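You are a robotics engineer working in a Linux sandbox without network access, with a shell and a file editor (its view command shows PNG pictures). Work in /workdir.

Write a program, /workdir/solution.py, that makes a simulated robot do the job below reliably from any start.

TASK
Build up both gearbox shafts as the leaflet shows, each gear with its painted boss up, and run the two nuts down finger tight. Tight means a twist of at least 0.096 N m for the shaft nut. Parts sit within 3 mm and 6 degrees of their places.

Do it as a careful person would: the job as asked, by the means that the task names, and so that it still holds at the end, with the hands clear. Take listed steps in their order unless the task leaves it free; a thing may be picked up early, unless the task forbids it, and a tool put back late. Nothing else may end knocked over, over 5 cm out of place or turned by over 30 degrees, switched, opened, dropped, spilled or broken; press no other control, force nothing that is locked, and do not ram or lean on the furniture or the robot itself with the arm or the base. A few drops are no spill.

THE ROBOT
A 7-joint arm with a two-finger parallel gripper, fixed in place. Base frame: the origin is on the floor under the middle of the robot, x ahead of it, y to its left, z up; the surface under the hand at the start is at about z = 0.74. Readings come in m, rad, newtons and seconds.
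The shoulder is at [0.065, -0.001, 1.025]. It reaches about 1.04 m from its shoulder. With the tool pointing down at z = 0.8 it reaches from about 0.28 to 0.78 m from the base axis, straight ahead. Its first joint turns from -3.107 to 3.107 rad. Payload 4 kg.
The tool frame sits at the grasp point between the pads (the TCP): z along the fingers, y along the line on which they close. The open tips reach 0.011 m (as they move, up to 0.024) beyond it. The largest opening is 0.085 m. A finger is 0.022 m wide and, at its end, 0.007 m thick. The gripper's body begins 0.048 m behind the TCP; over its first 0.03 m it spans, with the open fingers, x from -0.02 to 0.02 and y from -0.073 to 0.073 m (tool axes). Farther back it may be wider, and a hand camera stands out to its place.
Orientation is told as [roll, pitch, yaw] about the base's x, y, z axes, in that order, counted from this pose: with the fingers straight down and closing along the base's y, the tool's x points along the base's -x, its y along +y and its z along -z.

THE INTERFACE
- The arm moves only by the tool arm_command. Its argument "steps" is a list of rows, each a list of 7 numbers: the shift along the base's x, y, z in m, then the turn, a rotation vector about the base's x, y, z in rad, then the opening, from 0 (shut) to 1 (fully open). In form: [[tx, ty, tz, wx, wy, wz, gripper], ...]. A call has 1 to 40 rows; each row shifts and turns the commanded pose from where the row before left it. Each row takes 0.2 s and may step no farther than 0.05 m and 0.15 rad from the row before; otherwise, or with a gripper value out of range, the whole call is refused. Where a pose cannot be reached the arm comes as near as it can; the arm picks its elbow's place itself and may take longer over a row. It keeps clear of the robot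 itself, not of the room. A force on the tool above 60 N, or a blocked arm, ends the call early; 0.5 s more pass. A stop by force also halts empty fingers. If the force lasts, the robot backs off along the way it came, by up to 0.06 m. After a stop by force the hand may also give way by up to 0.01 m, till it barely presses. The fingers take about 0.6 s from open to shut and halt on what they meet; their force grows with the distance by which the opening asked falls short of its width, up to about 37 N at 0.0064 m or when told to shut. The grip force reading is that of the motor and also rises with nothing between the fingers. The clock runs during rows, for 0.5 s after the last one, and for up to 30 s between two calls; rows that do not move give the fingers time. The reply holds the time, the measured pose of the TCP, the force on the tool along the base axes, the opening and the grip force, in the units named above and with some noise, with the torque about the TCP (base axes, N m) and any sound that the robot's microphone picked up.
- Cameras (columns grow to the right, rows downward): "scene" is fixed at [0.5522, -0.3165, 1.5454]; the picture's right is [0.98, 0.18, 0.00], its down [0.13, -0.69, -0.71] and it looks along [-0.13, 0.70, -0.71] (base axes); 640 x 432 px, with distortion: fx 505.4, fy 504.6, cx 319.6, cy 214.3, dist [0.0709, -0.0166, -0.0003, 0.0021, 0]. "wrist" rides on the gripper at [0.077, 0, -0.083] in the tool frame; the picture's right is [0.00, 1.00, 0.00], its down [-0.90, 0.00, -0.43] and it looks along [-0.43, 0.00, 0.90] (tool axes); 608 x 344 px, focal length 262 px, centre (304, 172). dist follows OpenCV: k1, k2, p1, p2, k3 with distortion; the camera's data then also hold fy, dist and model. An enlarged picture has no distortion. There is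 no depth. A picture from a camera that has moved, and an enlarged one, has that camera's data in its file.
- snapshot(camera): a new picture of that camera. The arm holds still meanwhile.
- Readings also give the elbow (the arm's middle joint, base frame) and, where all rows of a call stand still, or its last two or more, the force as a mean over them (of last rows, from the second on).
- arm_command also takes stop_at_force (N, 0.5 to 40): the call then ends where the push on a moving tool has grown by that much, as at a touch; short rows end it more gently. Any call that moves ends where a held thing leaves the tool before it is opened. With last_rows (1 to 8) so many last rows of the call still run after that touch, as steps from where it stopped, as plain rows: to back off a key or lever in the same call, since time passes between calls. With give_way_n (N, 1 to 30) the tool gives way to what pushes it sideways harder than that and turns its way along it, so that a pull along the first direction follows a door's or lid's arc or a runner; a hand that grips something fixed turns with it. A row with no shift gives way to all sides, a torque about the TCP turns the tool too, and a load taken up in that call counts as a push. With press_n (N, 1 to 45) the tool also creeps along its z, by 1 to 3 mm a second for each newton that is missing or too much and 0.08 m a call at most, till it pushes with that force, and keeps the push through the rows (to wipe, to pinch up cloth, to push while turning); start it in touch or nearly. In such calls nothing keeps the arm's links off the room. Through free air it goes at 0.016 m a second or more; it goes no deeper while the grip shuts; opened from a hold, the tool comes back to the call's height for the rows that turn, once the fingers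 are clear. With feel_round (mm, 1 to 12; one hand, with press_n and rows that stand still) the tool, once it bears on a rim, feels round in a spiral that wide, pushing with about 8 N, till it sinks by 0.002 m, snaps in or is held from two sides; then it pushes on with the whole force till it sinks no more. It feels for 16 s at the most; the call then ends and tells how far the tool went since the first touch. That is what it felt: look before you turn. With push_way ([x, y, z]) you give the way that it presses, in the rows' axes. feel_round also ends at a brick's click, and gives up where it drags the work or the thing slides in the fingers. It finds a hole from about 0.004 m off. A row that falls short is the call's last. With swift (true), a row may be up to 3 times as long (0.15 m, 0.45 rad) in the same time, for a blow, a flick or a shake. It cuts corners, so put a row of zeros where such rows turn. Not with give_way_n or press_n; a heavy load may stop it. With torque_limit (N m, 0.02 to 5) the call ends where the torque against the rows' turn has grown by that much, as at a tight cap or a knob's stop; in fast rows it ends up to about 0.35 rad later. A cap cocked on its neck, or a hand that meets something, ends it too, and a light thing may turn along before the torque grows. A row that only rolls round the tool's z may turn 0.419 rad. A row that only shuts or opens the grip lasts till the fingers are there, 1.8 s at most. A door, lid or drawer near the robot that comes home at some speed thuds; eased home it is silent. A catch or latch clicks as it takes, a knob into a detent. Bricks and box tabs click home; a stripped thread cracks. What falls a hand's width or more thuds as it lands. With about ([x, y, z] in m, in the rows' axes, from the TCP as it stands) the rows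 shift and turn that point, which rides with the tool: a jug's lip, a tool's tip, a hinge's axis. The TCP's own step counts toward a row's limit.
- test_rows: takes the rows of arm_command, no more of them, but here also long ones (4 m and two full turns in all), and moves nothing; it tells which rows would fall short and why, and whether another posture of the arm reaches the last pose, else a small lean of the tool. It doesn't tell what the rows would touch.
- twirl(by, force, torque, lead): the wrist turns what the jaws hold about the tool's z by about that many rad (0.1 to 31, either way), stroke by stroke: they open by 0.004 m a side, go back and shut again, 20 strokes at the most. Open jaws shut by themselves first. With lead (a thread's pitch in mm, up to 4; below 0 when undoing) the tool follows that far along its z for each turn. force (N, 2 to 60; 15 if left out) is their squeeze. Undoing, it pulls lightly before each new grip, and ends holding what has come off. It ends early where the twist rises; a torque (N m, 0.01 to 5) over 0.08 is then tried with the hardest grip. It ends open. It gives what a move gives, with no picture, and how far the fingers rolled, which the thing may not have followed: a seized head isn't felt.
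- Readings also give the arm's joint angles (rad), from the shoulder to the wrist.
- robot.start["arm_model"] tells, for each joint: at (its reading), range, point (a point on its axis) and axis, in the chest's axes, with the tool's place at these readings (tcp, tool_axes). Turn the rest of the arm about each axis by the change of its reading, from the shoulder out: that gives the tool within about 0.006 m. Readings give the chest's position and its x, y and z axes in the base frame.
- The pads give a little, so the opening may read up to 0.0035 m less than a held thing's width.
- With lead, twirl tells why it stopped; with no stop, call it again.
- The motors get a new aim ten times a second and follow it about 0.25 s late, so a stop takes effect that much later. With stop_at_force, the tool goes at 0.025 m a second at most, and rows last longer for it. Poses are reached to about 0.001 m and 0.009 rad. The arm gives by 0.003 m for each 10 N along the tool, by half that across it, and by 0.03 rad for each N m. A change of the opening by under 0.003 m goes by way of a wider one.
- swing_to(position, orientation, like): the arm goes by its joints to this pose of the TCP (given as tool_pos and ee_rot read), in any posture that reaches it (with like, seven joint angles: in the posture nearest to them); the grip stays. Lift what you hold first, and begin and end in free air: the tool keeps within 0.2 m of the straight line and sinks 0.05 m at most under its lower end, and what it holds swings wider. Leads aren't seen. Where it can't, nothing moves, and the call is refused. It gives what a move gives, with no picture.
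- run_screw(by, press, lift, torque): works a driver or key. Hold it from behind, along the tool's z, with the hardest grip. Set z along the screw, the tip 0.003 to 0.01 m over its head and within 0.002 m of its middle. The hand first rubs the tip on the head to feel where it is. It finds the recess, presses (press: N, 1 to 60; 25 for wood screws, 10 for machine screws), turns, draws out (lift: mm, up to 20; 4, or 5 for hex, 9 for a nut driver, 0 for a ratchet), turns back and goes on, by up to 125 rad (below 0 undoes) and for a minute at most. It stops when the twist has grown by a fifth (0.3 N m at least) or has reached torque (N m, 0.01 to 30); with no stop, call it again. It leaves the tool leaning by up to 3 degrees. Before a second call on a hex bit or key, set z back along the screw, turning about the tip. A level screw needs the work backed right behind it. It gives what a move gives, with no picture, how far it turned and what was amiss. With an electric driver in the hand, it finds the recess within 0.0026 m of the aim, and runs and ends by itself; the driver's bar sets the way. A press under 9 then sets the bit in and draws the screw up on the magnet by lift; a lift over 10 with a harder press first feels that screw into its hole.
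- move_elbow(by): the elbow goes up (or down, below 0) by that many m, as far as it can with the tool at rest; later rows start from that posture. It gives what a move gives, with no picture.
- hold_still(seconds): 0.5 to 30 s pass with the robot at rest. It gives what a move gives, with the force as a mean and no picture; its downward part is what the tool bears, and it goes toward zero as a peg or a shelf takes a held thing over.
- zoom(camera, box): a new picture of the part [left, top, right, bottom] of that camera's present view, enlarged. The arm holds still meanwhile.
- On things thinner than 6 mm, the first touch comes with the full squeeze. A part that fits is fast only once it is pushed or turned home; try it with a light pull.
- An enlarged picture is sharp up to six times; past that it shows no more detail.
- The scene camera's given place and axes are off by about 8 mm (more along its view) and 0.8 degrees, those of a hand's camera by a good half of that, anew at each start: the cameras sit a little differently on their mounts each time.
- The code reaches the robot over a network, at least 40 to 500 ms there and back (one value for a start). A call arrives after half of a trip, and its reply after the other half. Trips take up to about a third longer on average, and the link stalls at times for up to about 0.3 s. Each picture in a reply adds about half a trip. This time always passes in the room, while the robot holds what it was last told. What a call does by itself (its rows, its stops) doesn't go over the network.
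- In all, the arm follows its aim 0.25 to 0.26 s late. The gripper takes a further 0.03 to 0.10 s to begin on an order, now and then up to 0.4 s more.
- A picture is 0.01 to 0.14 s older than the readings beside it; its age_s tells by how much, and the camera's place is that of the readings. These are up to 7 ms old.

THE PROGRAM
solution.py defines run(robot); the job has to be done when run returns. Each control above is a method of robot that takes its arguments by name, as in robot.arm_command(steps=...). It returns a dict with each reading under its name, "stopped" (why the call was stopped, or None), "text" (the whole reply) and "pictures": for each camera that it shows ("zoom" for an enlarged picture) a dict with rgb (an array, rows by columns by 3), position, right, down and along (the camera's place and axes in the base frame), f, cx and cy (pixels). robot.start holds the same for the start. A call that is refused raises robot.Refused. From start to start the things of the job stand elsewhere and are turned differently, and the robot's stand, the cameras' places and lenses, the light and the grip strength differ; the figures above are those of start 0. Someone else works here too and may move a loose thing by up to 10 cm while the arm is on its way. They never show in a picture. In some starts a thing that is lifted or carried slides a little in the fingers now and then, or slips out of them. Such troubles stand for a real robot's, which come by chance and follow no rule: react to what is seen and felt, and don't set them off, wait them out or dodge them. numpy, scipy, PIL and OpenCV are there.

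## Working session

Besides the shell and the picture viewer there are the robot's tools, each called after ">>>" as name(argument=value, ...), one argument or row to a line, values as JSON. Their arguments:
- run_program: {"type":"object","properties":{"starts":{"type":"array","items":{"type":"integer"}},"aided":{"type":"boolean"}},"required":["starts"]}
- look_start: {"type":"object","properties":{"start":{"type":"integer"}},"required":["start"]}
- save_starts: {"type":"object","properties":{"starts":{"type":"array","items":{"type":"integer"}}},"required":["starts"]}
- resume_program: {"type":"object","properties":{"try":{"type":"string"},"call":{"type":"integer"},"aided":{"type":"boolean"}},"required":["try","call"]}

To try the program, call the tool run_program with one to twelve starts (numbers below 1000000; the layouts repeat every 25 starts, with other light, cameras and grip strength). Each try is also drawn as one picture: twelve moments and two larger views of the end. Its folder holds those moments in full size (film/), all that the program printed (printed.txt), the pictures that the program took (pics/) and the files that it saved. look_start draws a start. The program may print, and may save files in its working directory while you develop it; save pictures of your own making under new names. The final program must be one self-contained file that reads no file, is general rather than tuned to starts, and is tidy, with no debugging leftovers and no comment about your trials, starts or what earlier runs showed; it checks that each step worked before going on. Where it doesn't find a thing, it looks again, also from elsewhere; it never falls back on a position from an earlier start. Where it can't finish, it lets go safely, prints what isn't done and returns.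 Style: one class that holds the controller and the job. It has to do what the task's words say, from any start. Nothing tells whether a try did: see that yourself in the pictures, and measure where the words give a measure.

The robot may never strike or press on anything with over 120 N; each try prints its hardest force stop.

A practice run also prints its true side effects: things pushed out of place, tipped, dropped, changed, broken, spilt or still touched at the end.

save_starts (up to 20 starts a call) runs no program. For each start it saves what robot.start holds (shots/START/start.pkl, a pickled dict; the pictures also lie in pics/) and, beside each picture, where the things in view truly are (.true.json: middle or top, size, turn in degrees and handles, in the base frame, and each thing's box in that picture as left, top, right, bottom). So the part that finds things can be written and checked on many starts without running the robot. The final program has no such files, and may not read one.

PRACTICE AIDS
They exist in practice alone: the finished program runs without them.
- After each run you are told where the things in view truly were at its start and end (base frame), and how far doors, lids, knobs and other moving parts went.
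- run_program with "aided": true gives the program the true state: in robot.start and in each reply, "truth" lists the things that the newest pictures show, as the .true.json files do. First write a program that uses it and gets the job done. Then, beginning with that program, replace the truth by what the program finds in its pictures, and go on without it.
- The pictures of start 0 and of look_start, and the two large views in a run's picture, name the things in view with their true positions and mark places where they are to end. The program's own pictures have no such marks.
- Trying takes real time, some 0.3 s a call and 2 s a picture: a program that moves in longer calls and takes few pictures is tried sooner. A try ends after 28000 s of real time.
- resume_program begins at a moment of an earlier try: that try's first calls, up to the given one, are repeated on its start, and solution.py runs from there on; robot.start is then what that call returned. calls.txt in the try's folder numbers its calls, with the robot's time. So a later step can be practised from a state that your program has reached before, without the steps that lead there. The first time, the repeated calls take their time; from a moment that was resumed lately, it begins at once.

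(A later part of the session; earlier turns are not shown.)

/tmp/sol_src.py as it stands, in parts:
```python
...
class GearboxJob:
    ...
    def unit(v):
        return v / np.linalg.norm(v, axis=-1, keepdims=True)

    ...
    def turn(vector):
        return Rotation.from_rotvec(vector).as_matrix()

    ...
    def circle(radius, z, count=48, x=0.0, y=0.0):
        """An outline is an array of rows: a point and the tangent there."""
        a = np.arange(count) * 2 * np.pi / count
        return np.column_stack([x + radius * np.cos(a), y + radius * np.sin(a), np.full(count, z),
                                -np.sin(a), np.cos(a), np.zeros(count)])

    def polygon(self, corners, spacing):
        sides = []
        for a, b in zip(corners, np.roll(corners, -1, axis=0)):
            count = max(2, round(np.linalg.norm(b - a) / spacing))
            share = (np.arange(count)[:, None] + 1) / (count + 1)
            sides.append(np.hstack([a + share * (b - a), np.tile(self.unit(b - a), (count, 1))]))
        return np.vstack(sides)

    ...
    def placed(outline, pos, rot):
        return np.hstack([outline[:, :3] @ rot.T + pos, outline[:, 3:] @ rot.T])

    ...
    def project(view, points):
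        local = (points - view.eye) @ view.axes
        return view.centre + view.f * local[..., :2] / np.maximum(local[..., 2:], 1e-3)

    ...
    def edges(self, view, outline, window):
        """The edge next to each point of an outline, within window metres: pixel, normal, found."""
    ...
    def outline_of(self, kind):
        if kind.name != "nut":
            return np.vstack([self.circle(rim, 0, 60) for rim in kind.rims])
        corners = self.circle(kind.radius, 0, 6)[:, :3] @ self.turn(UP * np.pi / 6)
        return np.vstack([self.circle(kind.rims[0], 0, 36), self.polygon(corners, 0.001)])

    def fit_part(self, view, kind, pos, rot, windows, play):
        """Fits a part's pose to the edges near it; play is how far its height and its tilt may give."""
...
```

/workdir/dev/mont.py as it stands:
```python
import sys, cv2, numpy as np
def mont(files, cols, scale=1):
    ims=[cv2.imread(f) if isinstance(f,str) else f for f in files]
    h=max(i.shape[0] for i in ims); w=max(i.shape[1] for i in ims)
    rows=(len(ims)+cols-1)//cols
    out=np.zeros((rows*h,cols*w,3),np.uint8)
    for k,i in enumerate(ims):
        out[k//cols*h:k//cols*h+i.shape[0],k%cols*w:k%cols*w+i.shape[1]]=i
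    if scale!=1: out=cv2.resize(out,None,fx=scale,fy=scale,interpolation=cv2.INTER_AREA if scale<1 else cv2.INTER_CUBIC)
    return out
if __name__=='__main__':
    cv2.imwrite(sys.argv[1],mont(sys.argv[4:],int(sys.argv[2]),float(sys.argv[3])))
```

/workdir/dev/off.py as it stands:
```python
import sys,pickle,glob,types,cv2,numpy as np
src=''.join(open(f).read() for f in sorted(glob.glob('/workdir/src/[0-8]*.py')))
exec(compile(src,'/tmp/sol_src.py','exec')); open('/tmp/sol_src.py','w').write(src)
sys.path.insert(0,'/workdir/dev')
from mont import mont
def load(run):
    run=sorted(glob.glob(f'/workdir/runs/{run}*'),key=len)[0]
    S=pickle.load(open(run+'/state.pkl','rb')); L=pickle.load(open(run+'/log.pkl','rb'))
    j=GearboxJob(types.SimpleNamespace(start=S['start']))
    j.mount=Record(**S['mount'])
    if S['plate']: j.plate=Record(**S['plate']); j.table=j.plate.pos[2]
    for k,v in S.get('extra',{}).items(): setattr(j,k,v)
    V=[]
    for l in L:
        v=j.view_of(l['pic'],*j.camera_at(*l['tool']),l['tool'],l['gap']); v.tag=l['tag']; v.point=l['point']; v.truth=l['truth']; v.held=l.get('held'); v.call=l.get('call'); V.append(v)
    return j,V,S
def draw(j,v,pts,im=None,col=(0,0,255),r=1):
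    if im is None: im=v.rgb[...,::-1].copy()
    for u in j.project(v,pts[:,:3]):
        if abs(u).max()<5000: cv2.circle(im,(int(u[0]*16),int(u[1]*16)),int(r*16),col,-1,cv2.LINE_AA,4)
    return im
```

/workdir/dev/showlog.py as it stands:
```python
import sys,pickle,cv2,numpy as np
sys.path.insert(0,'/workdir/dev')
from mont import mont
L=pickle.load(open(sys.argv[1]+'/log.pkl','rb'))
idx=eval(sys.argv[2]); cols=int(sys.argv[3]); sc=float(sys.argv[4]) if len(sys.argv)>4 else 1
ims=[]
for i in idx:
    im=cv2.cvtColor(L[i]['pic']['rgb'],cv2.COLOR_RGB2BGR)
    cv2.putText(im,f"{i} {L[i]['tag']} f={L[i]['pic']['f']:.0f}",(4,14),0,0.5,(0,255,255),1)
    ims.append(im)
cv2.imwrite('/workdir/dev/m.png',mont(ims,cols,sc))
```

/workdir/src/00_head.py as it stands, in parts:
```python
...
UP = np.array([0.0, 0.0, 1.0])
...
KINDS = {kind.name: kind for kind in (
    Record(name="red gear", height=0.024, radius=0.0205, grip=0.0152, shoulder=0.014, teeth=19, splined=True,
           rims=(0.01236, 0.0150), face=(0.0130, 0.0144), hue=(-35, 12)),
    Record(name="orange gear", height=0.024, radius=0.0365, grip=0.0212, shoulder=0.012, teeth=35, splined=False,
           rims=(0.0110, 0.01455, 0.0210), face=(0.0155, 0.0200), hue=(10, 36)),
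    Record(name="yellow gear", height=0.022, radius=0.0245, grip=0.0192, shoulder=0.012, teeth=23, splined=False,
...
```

View /workdir/dev/m.png

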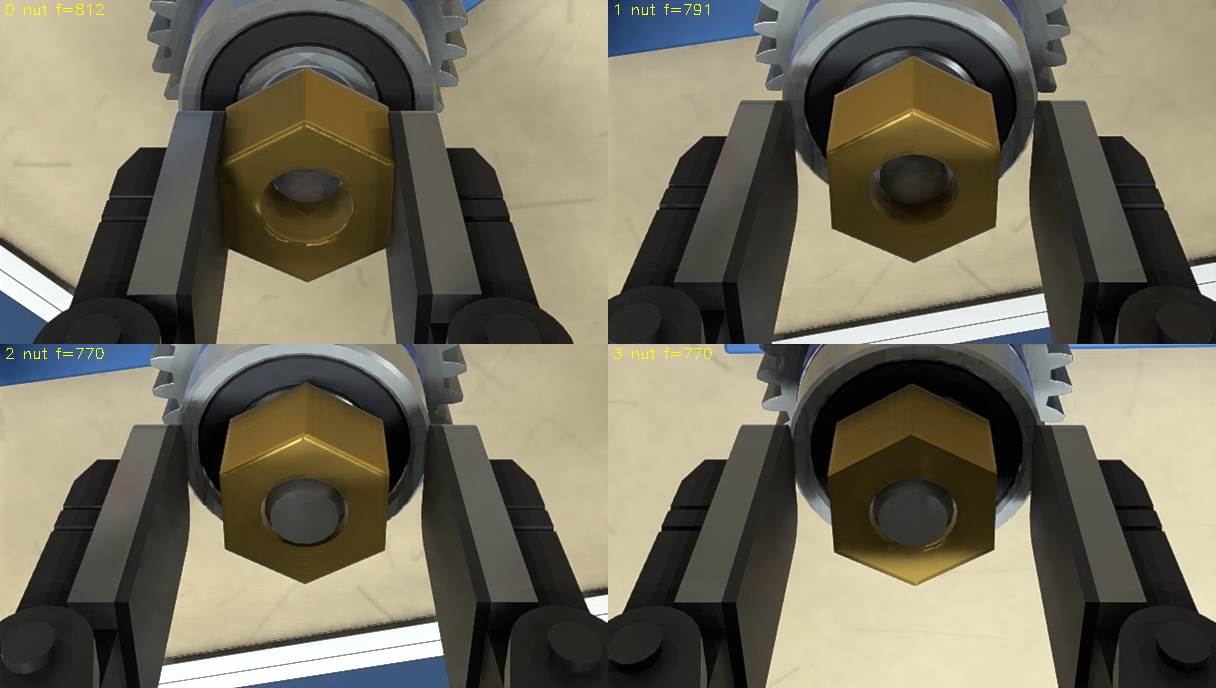

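```bash
cd /workdir; cat > dev/t5.py <<'E'
exec(open('/workdir/dev/off.py').read())
np.set_printoptions(suppress=True,linewidth=200)
for run in ('009_start3','011_start3'):
    j,V,S=load(run)
    for i,v in enumerate(V):
        if v.tag in KINDS:
            print(run,i,v.tag,v.call,'held' if v.held else '', np.round((v.tool[0]-j.plate.pos)@j.plate.rot*1000), round(v.f), v.gap)
E
python3 dev/t5.py | grep 011; grep -n "left the tool\|thud" runs/0*/trace.txt | cut -c1-330
```

```text
011_start3 20 red gear 44  [ -11. -134.  244.] 408 0.0852
011_start3 21 red gear 46  [ -15. -153.   89.] 644 0.0451
011_start3 22 red gear 54 held [-65.   2. 209.] 857 0.0289
011_start3 23 red gear 109 held [-66.   2. 156.] 866 0.0289
011_start3 24 red gear 112  [-65.   0. 198.] 970 0.0403
011_start3 25 orange gear 114  [202.  54. 245.] 406 0.0403
011_start3 26 orange gear 116  [202.  49.  87.] 467 0.0562
011_start3 27 orange gear 126 held [ 65.  -1. 217.] 658 0.0409
011_start3 28 orange gear 133  [ 66.  -1. 209.] 1013 0.0524
011_start3 29 sleeve 135  [-172. -115.  236.] 408 0.0524
011_start3 30 sleeve 137  [-166. -134.   78.] 751 0.0424
011_start3 31 sleeve 146 held [-65.   1. 202.] 900 0.0276
011_start3 32 sleeve 200 held [-65.  -1. 102.] 900 0.0276
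011_start3 33 sleeve 203  [-65.  -1. 192.] 890 0.0384
011_start3 34 sleeve 205  [-272.   82.  235.] 406 0.0384
011_start3 35 sleeve 207  [-265.   76.   80.] 758 0.0424
011_start3 36 sleeve 214  [-317.   68.  318.] 427 0.0183
011_start3 37 sleeve 216  [-271.   82.  237.] 408 0.0183
011_start3 38 sleeve 218  [-265.   77.   80.] 762 0.0422
011_start3 39 sleeve 227 held [ 66.  -0. 210.] 890 0.0277
011_start3 40 sleeve 235  [ 65.  -1. 206.] 938 0.0383
011_start3 41 yellow gear 237  [-278.   17.  241.] 406 0.0383
011_start3 42 yellow gear 239  [-270.    1.   88.] 592 0.0522
011_start3 43 yellow gear 247  [-319.   71.  318.] 427 0.0283
011_start3 44 yellow gear 249  [-266.   19.  243.] 408 0.0283
011_start3 45 yellow gear 251  [-260.    3.   85.] 586 0.0524
011_start3 46 yellow gear 260 held [-64.   3. 205.] 721 0.0376
011_start3 47 yellow gear 268  [-67.   1. 194.] 812 0.0487
011_start3 48 green gear 270  [252. 114. 242.] 408 0.0487
011_start3 49 green gear 272  [265. 148.  86.] 509 0.0567
011_start3 50 green gear 281 held [ 66.  -2. 223.] 678 0.0419
011_start3 51 green gear 289  [ 68.  -0. 206.] 884 0.0526
011_start3 52 thrust ring 291  [350.  61. 226.] 406 0.0526
011_start3 53 thrust ring 293  [369.  94.  76.] 678 0.0543
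011_start3 54 thrust ring 301 held [ 69.  -0. 209.] 727 0.0391
011_start3 55 thrust ring 309  [ 66.  -2. 207.] 843 0.0506
011_start3 56 blue gear 311  [-292. -148.  242.] 406 0.0506
011_start3 57 blue gear 313  [-284. -163.   87.] 537 0.0566
011_start3 58 blue gear 322 held [-66.   1. 205.] 678 0.042
011_start3 59 blue gear 377 held [-66.  -0. 135.] 678 0.042
011_start3 60 blue gear 380  [-68.   0. 196.] 733 0.0524
011_start3 61 purple gear 382  [ 388. -130.  240.] 404 0.0524
011_start3 62 purple gear 384  [ 373. -141.   88.] 559 0.0566
011_start3 63 purple gear 393 held [ 66.  -1. 217.] 678 0.0418
011_start3 64 purple gear 402  [ 67.  -0. 208.] 733 0.0522
011_start3 65 bearing 404  [200. -53. 233.] 406 0.0522
011_start3 66 bearing 406  [194. -68.  75.] 630 0.0565
011_start3 67 bearing 416 held [-67.   2. 195.] 667 0.0422
011_start3 68 bearing 471 held [-65.   1. 145.] 667 0.0422
011_start3 69 bearing 474  [-66.   0. 194.] 678 0.0517
011_start3 70 bearing 476  [-360.  -42.  232.] 404 0.0517
011_start3 71 bearing 478  [-351.  -56.   76.] 635 0.0559
011_start3 72 bearing 485 held [ 67.  -0. 207.] 672 0.042
011_start3 73 bearing 493  [ 67.   1. 207.] 678 0.0522
011_start3 74 nut 495  [ 52. 108. 233.] 404 0.0522
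011_start3 75 nut 497  [ 51. 102.  80.] 777 0.0381
011_start3 76 nut 505 held [-67.  -1. 196.] 970 0.0238
runs/011_start3/trace.txt:212:212 t=304.1 [sleeve] arm_command {'rows': 8, 'sum': [0.08, -0.99, 119.42, 0.0, -0.0, -0.0], 'g': np.float64(0.018)} -> [0.6897, 0.225, 0.8203] [0.0, 0.0, -2.881] F[0.0, -0.8, 0.1] T[-0.02, 0.01, -0.02] g0.0183 0.0 stopped in row 1: the held thing left the tool; the commanded pose is now the measured
runs/011_start3/trace.txt:245:245 t=355.9 [yellow gear] arm_command {'rows': 8, 'sum': [-0.33, 0.64, 113.0, -0.0, -0.0, 0.0], 'g': np.float64(0.0284)} -> [0.614, 0.2297, 0.9418] [0.002, 0.0, -2.878] F[-0.5, 0.0, -0.3] T[0.01, 0.01, 0.02] g0.0283 0.1 heard: thud / stopped in row 8: the held thing left the tool; the commanded pose
```

```bash
cd /workdir; python3 dev/showlog.py runs/011_start3 "[22,27,31,46,50,54,58,67,76,24,28,33,40,47,51,55,60,64,69,73]" 4 0.65
```

```text
(no output)
```

View /workdir/dev/m.png

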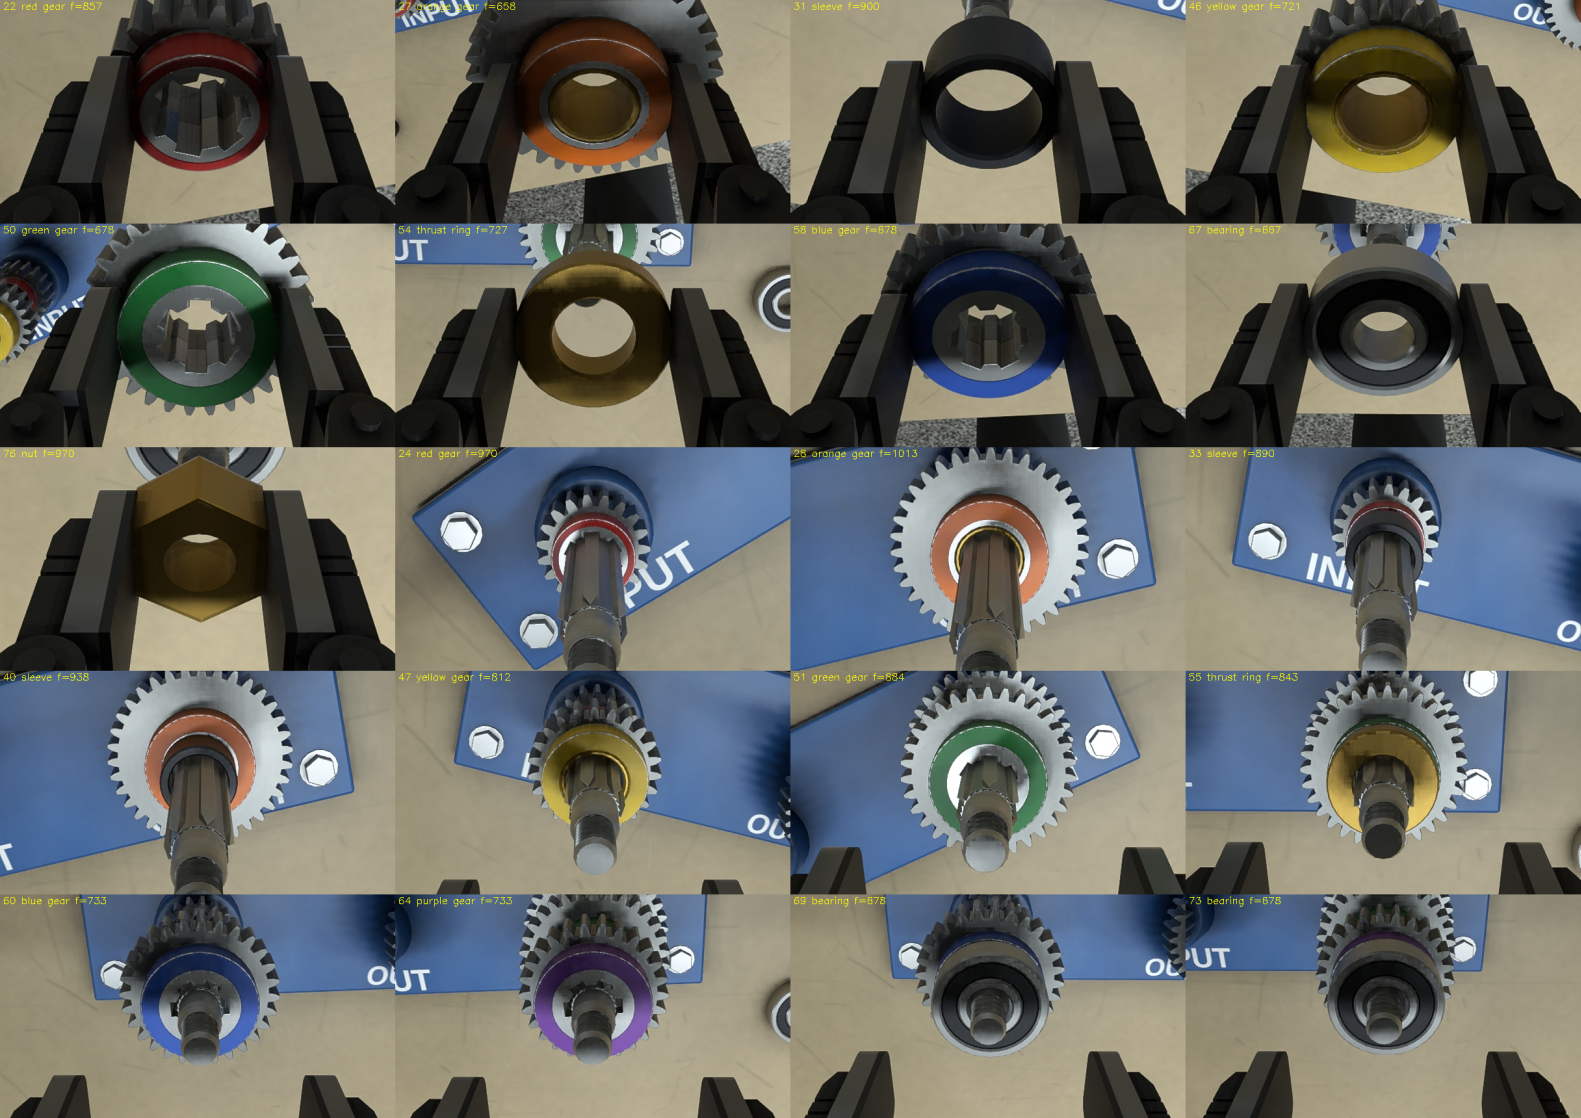

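```bash
cd /workdir; cat > dev/t6.py <<'E'
exec(open('/workdir/dev/off.py').read())
np.set_printoptions(suppress=True,linewidth=200)
j,V,S=load('011_start3')
ims=[]
for i in (31,54,67,76,46,22):
    v=V[i]; h=v.held; k=KINDS[h.kind.name]
    pos,rot=v.tool[0]+v.tool[1]@h.pos,v.tool[1]@h.rot
    p,r,f=j.fit_part(v,k,pos,rot,(0.0015,0.001,0.0006),(0.0003,0.005))
    o=j.outline_of(k)
    bore={'sleeve':.0105,'thrust ring':.0105,'bearing':.0078,'nut':.0064,'yellow gear':.0105,'red gear':.0086}[k.name]
    low=np.vstack([j.circle(bore,-k.height,40),j.circle(k.grip,-k.height+k.shoulder,60)])
    im=(np.clip((v.rgb[...,::-1]/255.)**0.6,0,1)*255).astype(np.uint8)
    s=2.2; im=cv2.resize(im,None,fx=s,fy=s,interpolation=cv2.INTER_CUBIC)
    w=Record(**vars(v)); w.f=v.f*s; w.centre=(v.centre+.5)*s-.5
    draw(j,w,j.placed(o,p,r),im,(0,0,255),1.2); draw(j,w,j.placed(low,p,r),im,(255,0,255),1.2)
    ims.append(im[0:660,380:960])
cv2.imwrite('dev/m.png',np.vstack([np.hstack(ims[:3]),np.hstack(ims[3:])]))
E
python3 dev/t6.py
```

```text
(no output)
```

View /workdir/dev/m.png

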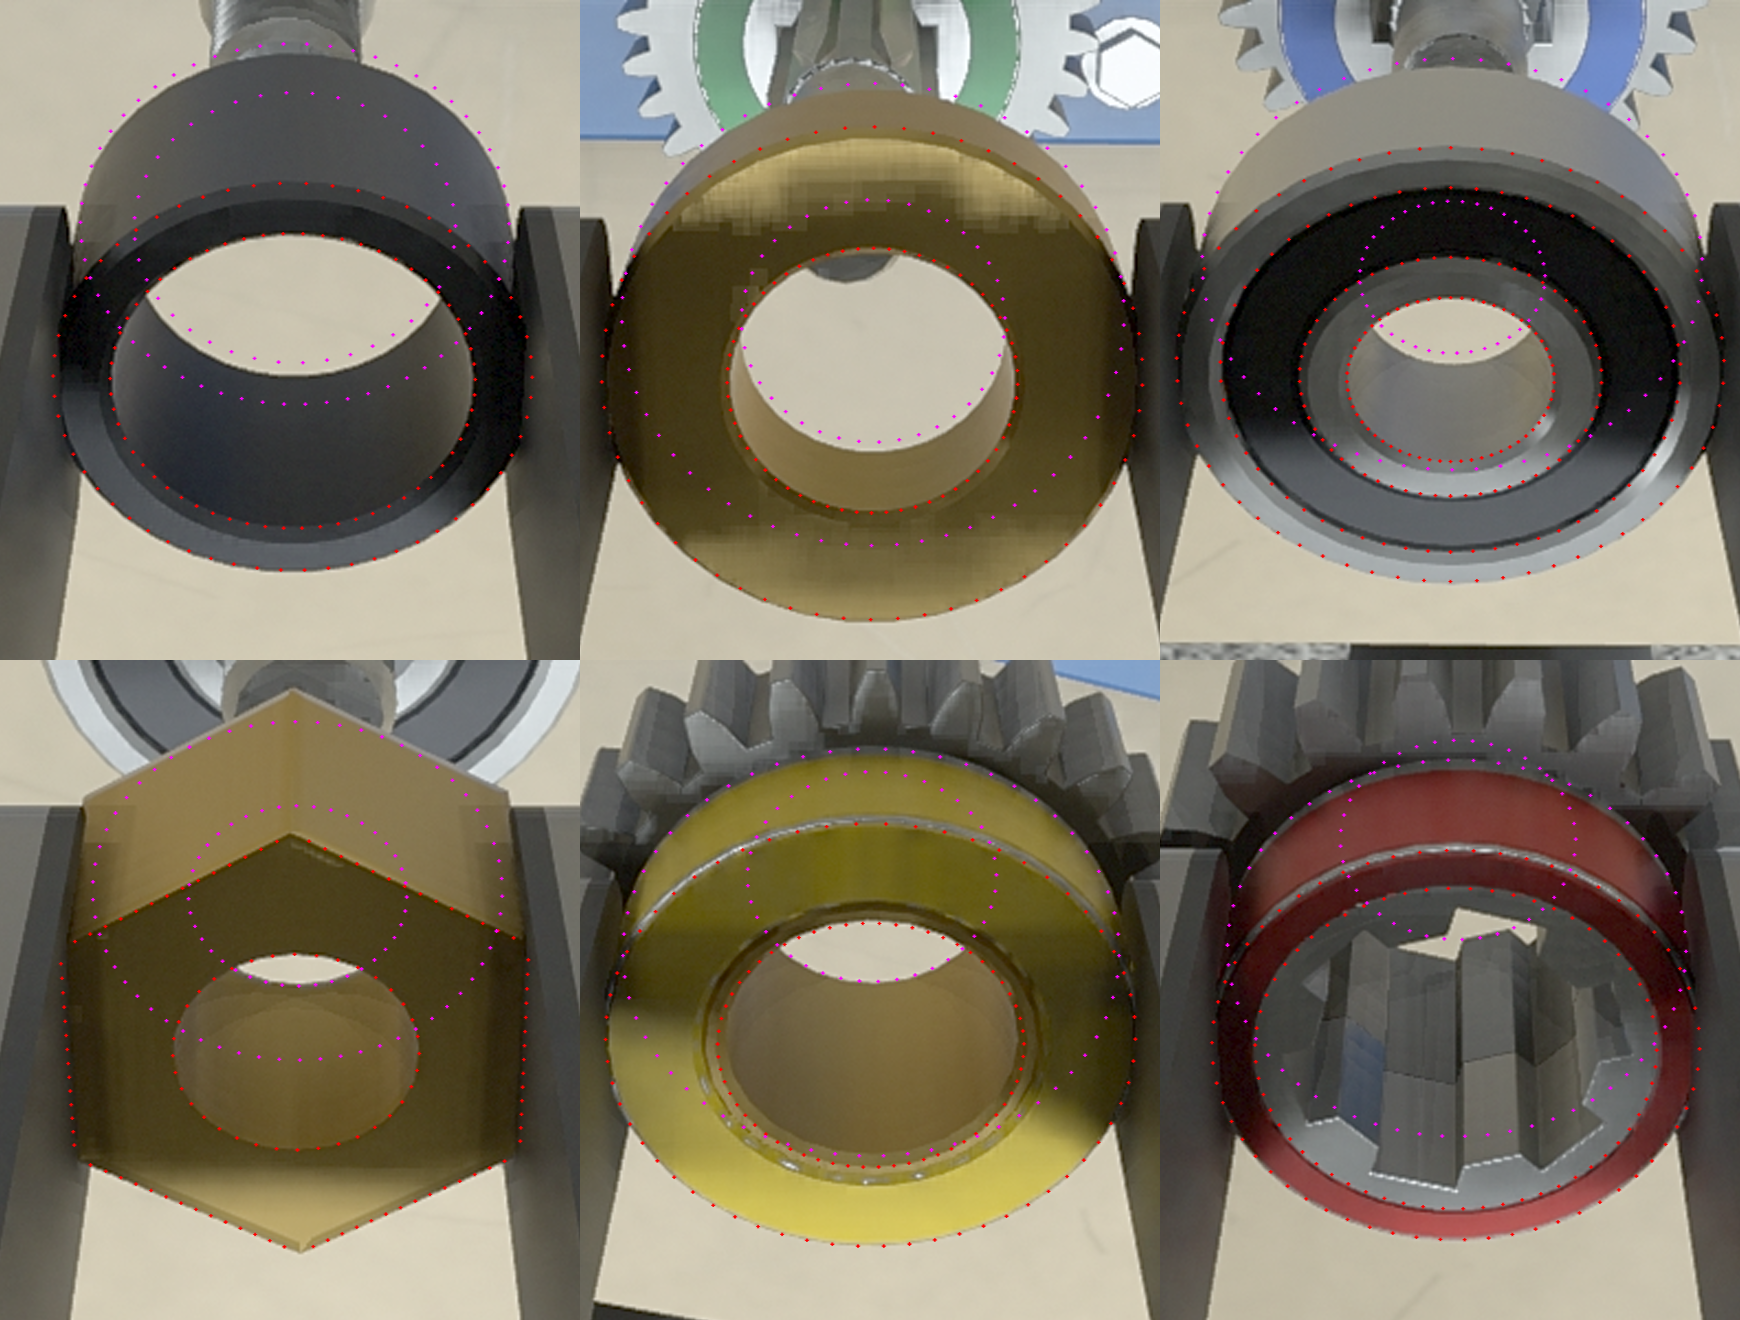

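```bash
cd /workdir; cat > dev/t7.py <<'E'
exec(open('/workdir/dev/off.py').read())
np.set_printoptions(suppress=True,linewidth=200)
def outline(j,k,eye,bore,c,cb):
    if k.name=='nut':
        corners = j.circle(k.radius, -c, 6)[:, :3] @ j.turn(UP * np.pi / 6); outer=j.polygon(corners,0.001)
    else: outer=j.circle(k.grip,-c,72)
    inner=j.circle(bore,-cb,48)
    lo=outer-[0,0,k.height-2*c,0,0,0]; li=inner-[0,0,k.height-2*cb,0,0,0]
    return outer,inner,lo,li
for run in ('009_start3','011_start3'):
  j,V,S=load(run)
  for i,v in enumerate(V):
    h=v.held
    if h is None or h.kind.teeth or v.tool[0][2]<j.table+0.19: continue
    k=KINDS[h.kind.name]
    pos,rot=v.tool[0]+v.tool[1]@h.pos,v.tool[1]@h.rot
    p,r,f=j.fit_part(v,k,pos,rot,(0.0015,0.001,0.0006),(0.0003,0.005))
    if f<.5: continue
    eye=r.T@(v.eye-p)
    x=np.array([0,0,0,0,0,{'sleeve':.0105,'thrust ring':.0105,'bearing':.0078,'nut':.0064}[k.name],.0007*(k.name!='nut'),.0007*(k.name!='nut')])
    o,n,lo,li=outline(j,k,eye,*x[5:])
    m1=(j.unit(lo[:,:2])@j.unit(eye[:2]))>0.6
    s=li[:,:3]+(eye-li[:,:3])*((0-li[:,2])/(eye[2]-li[:,2]))[:,None]; m2=np.hypot(s[:,0],s[:,1])<x[5]-.0005
    def model(x):
        o,n,lo,li=outline(j,k,eye,*x[5:])
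        return j.placed(np.vstack([o,n,lo[m1],li[m2]]),p+r@x[:3],r@j.turn([x[3],x[4],0]))
    sc=np.linalg.norm(p-v.eye)/v.f
    for w in (.0008,.0005,.0003):
        px,nn,fo=j.edges(v,model(x),w)
        R=least_squares(lambda x:((j.project(v,model(x)[:,:3])-px)*nn).sum(1)*fo*sc/0.0001,x,loss='cauchy',x_scale=[1e-3]*3+[.03]*2+[1e-3]*3); x=R.x
    T=v.tool[1]
    print(run,i,k.name,'d(tool)',(T.T@(p+r@x[:3]-pos)*1000).round(2),'axis in tool',np.degrees(T.T@(r@j.turn([x[3],x[4],0]))[:,2])[:2].round(1),'prior',np.degrees(h.rot[:2,2]).round(1),'bore,c,cb',(x[5:]*1000).round(2),np.median(abs(R.fun)).round(2))
E
python3 dev/t7.py
```

```text
011_start3 31 sleeve d(tool) [-0.25  0.01 -0.75] axis in tool [0.4 0. ] prior [0.3 0. ] bore,c,cb [10.46  0.67  0.69] 0.12
011_start3 39 sleeve d(tool) [ 0.46  0.02 -1.13] axis in tool [-0.1  0.1] prior [0.1 0. ] bore,c,cb [10.45  0.71  0.73] 0.13
011_start3 54 thrust ring d(tool) [ 0.05  0.07 -0.73] axis in tool [11.6  0.2] prior [11.4  0.1] bore,c,cb [10.45  0.68  0.67] 0.14
011_start3 67 bearing d(tool) [-0.21 -0.01 -0.64] axis in tool [ 0.3 -0.3] prior [ 0.1 -0.2] bore,c,cb [7.83 0.63 0.69] 0.17
011_start3 72 bearing d(tool) [-0.32  0.01 -0.86] axis in tool [ 0.2 -0.1] prior [ 0.  -0.1] bore,c,cb [7.84 0.62 0.65] 0.15
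011_start3 76 nut d(tool) [-0.17  0.   -0.34] axis in tool [0.1 0.1] prior [-0.   0.1] bore,c,cb [ 6.43 -0.18 -0.15] 0.21
```

```bash
cd /workdir; cat > dev/t8.py <<'E'
exec(open('/workdir/dev/off.py').read())
np.set_printoptions(suppress=True,linewidth=200)
ims=[]
for run in ('009_start3','011_start3'):
  j,V,S=load(run)
  for i,v in enumerate(V):
    h=v.held
    if h is None or not h.kind.teeth: continue
    k=KINDS[h.kind.name]
    pos,rot=v.tool[0]+v.tool[1]@h.pos,v.tool[1]@h.rot
    p,r,f=j.fit_part(v,k,pos,rot,(0.0015,0.001,0.0006,0.0004),(0.02,0.3))
    T=v.tool[1]
    print(run,i,k.name,'d(tool)',(T.T@(p-pos)*1000).round(2),'axis in tool',np.degrees(T.T@r[:,2])[:2].round(1),'prior',np.degrees(h.rot[:2,2]).round(1),round(f,2))
    if v.tool[0][2]>j.table+0.19:
        im=(np.clip((v.rgb[...,::-1]/255.)**0.6,0,1)*255).astype(np.uint8)
        s=2.2; im=cv2.resize(im,None,fx=s,fy=s,interpolation=cv2.INTER_CUBIC)
        w=Record(**vars(v)); w.f=v.f*s; w.centre=(v.centre+.5)*s-.5
        draw(j,w,j.placed(j.outline_of(k),p,r),im,(0,0,255),1.2)
        low=[j.circle(k.grip,-k.height+k.shoulder+0.001,60)]
        if k.splined:
            a=np.arcsin(0.003/np.array([0.0086,0.0105]))
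            cs=np.array([[R*np.cos(t+n*np.pi/3),R*np.sin(t+n*np.pi/3),0] for n in range(6) for R,t in ((.0086,-a[0]),(.0105,-a[1]),(.0105,a[1]),(.0086,a[0]))])
            low.append(j.polygon(cs,0.0007))
        else: low.append(j.circle(0.01045,-k.height+.0007,40))
        draw(j,w,j.placed(np.vstack(low),p,r),im,(255,0,255),1.2)
        ims.append(im[0:660,380:960])
cv2.imwrite('dev/m.png',np.vstack([np.hstack(ims[:3]),np.hstack(ims[3:6])]))
E
python3 dev/t8.py
```

```text
011_start3 22 red gear d(tool) [-0.22  0.04 -1.16] axis in tool [0.2 0.4] prior [0.1 0.1] 0.98
011_start3 23 red gear d(tool) [-0.03  0.04  0.17] axis in tool [-2.  -0.8] prior [0.2 0.1] 0.72
011_start3 27 orange gear d(tool) [0.39 0.03 1.43] axis in tool [-0.8  0.2] prior [ 0.  -0.2] 0.94
011_start3 46 yellow gear d(tool) [-0.84 -0.04  0.05] axis in tool [-0.   0.1] prior [0.1 0.3] 0.98
011_start3 50 green gear d(tool) [ 0.35  0.05 -0.89] axis in tool [10.7  0.2] prior [11.2  0.2] 0.98
011_start3 58 blue gear d(tool) [ 0.13  0.07 -0.97] axis in tool [-0.6  0.4] prior [0.3 0.3] 0.98
011_start3 59 blue gear d(tool) [ 0.5  -0.   -0.61] axis in tool [-0.2  0.3] prior [0.3 0.3] 0.87
011_start3 63 purple gear d(tool) [ 0.07 -0.   -1.08] axis in tool [-0.7 -0.2] prior [-0.1 -0.1] 0.95
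```

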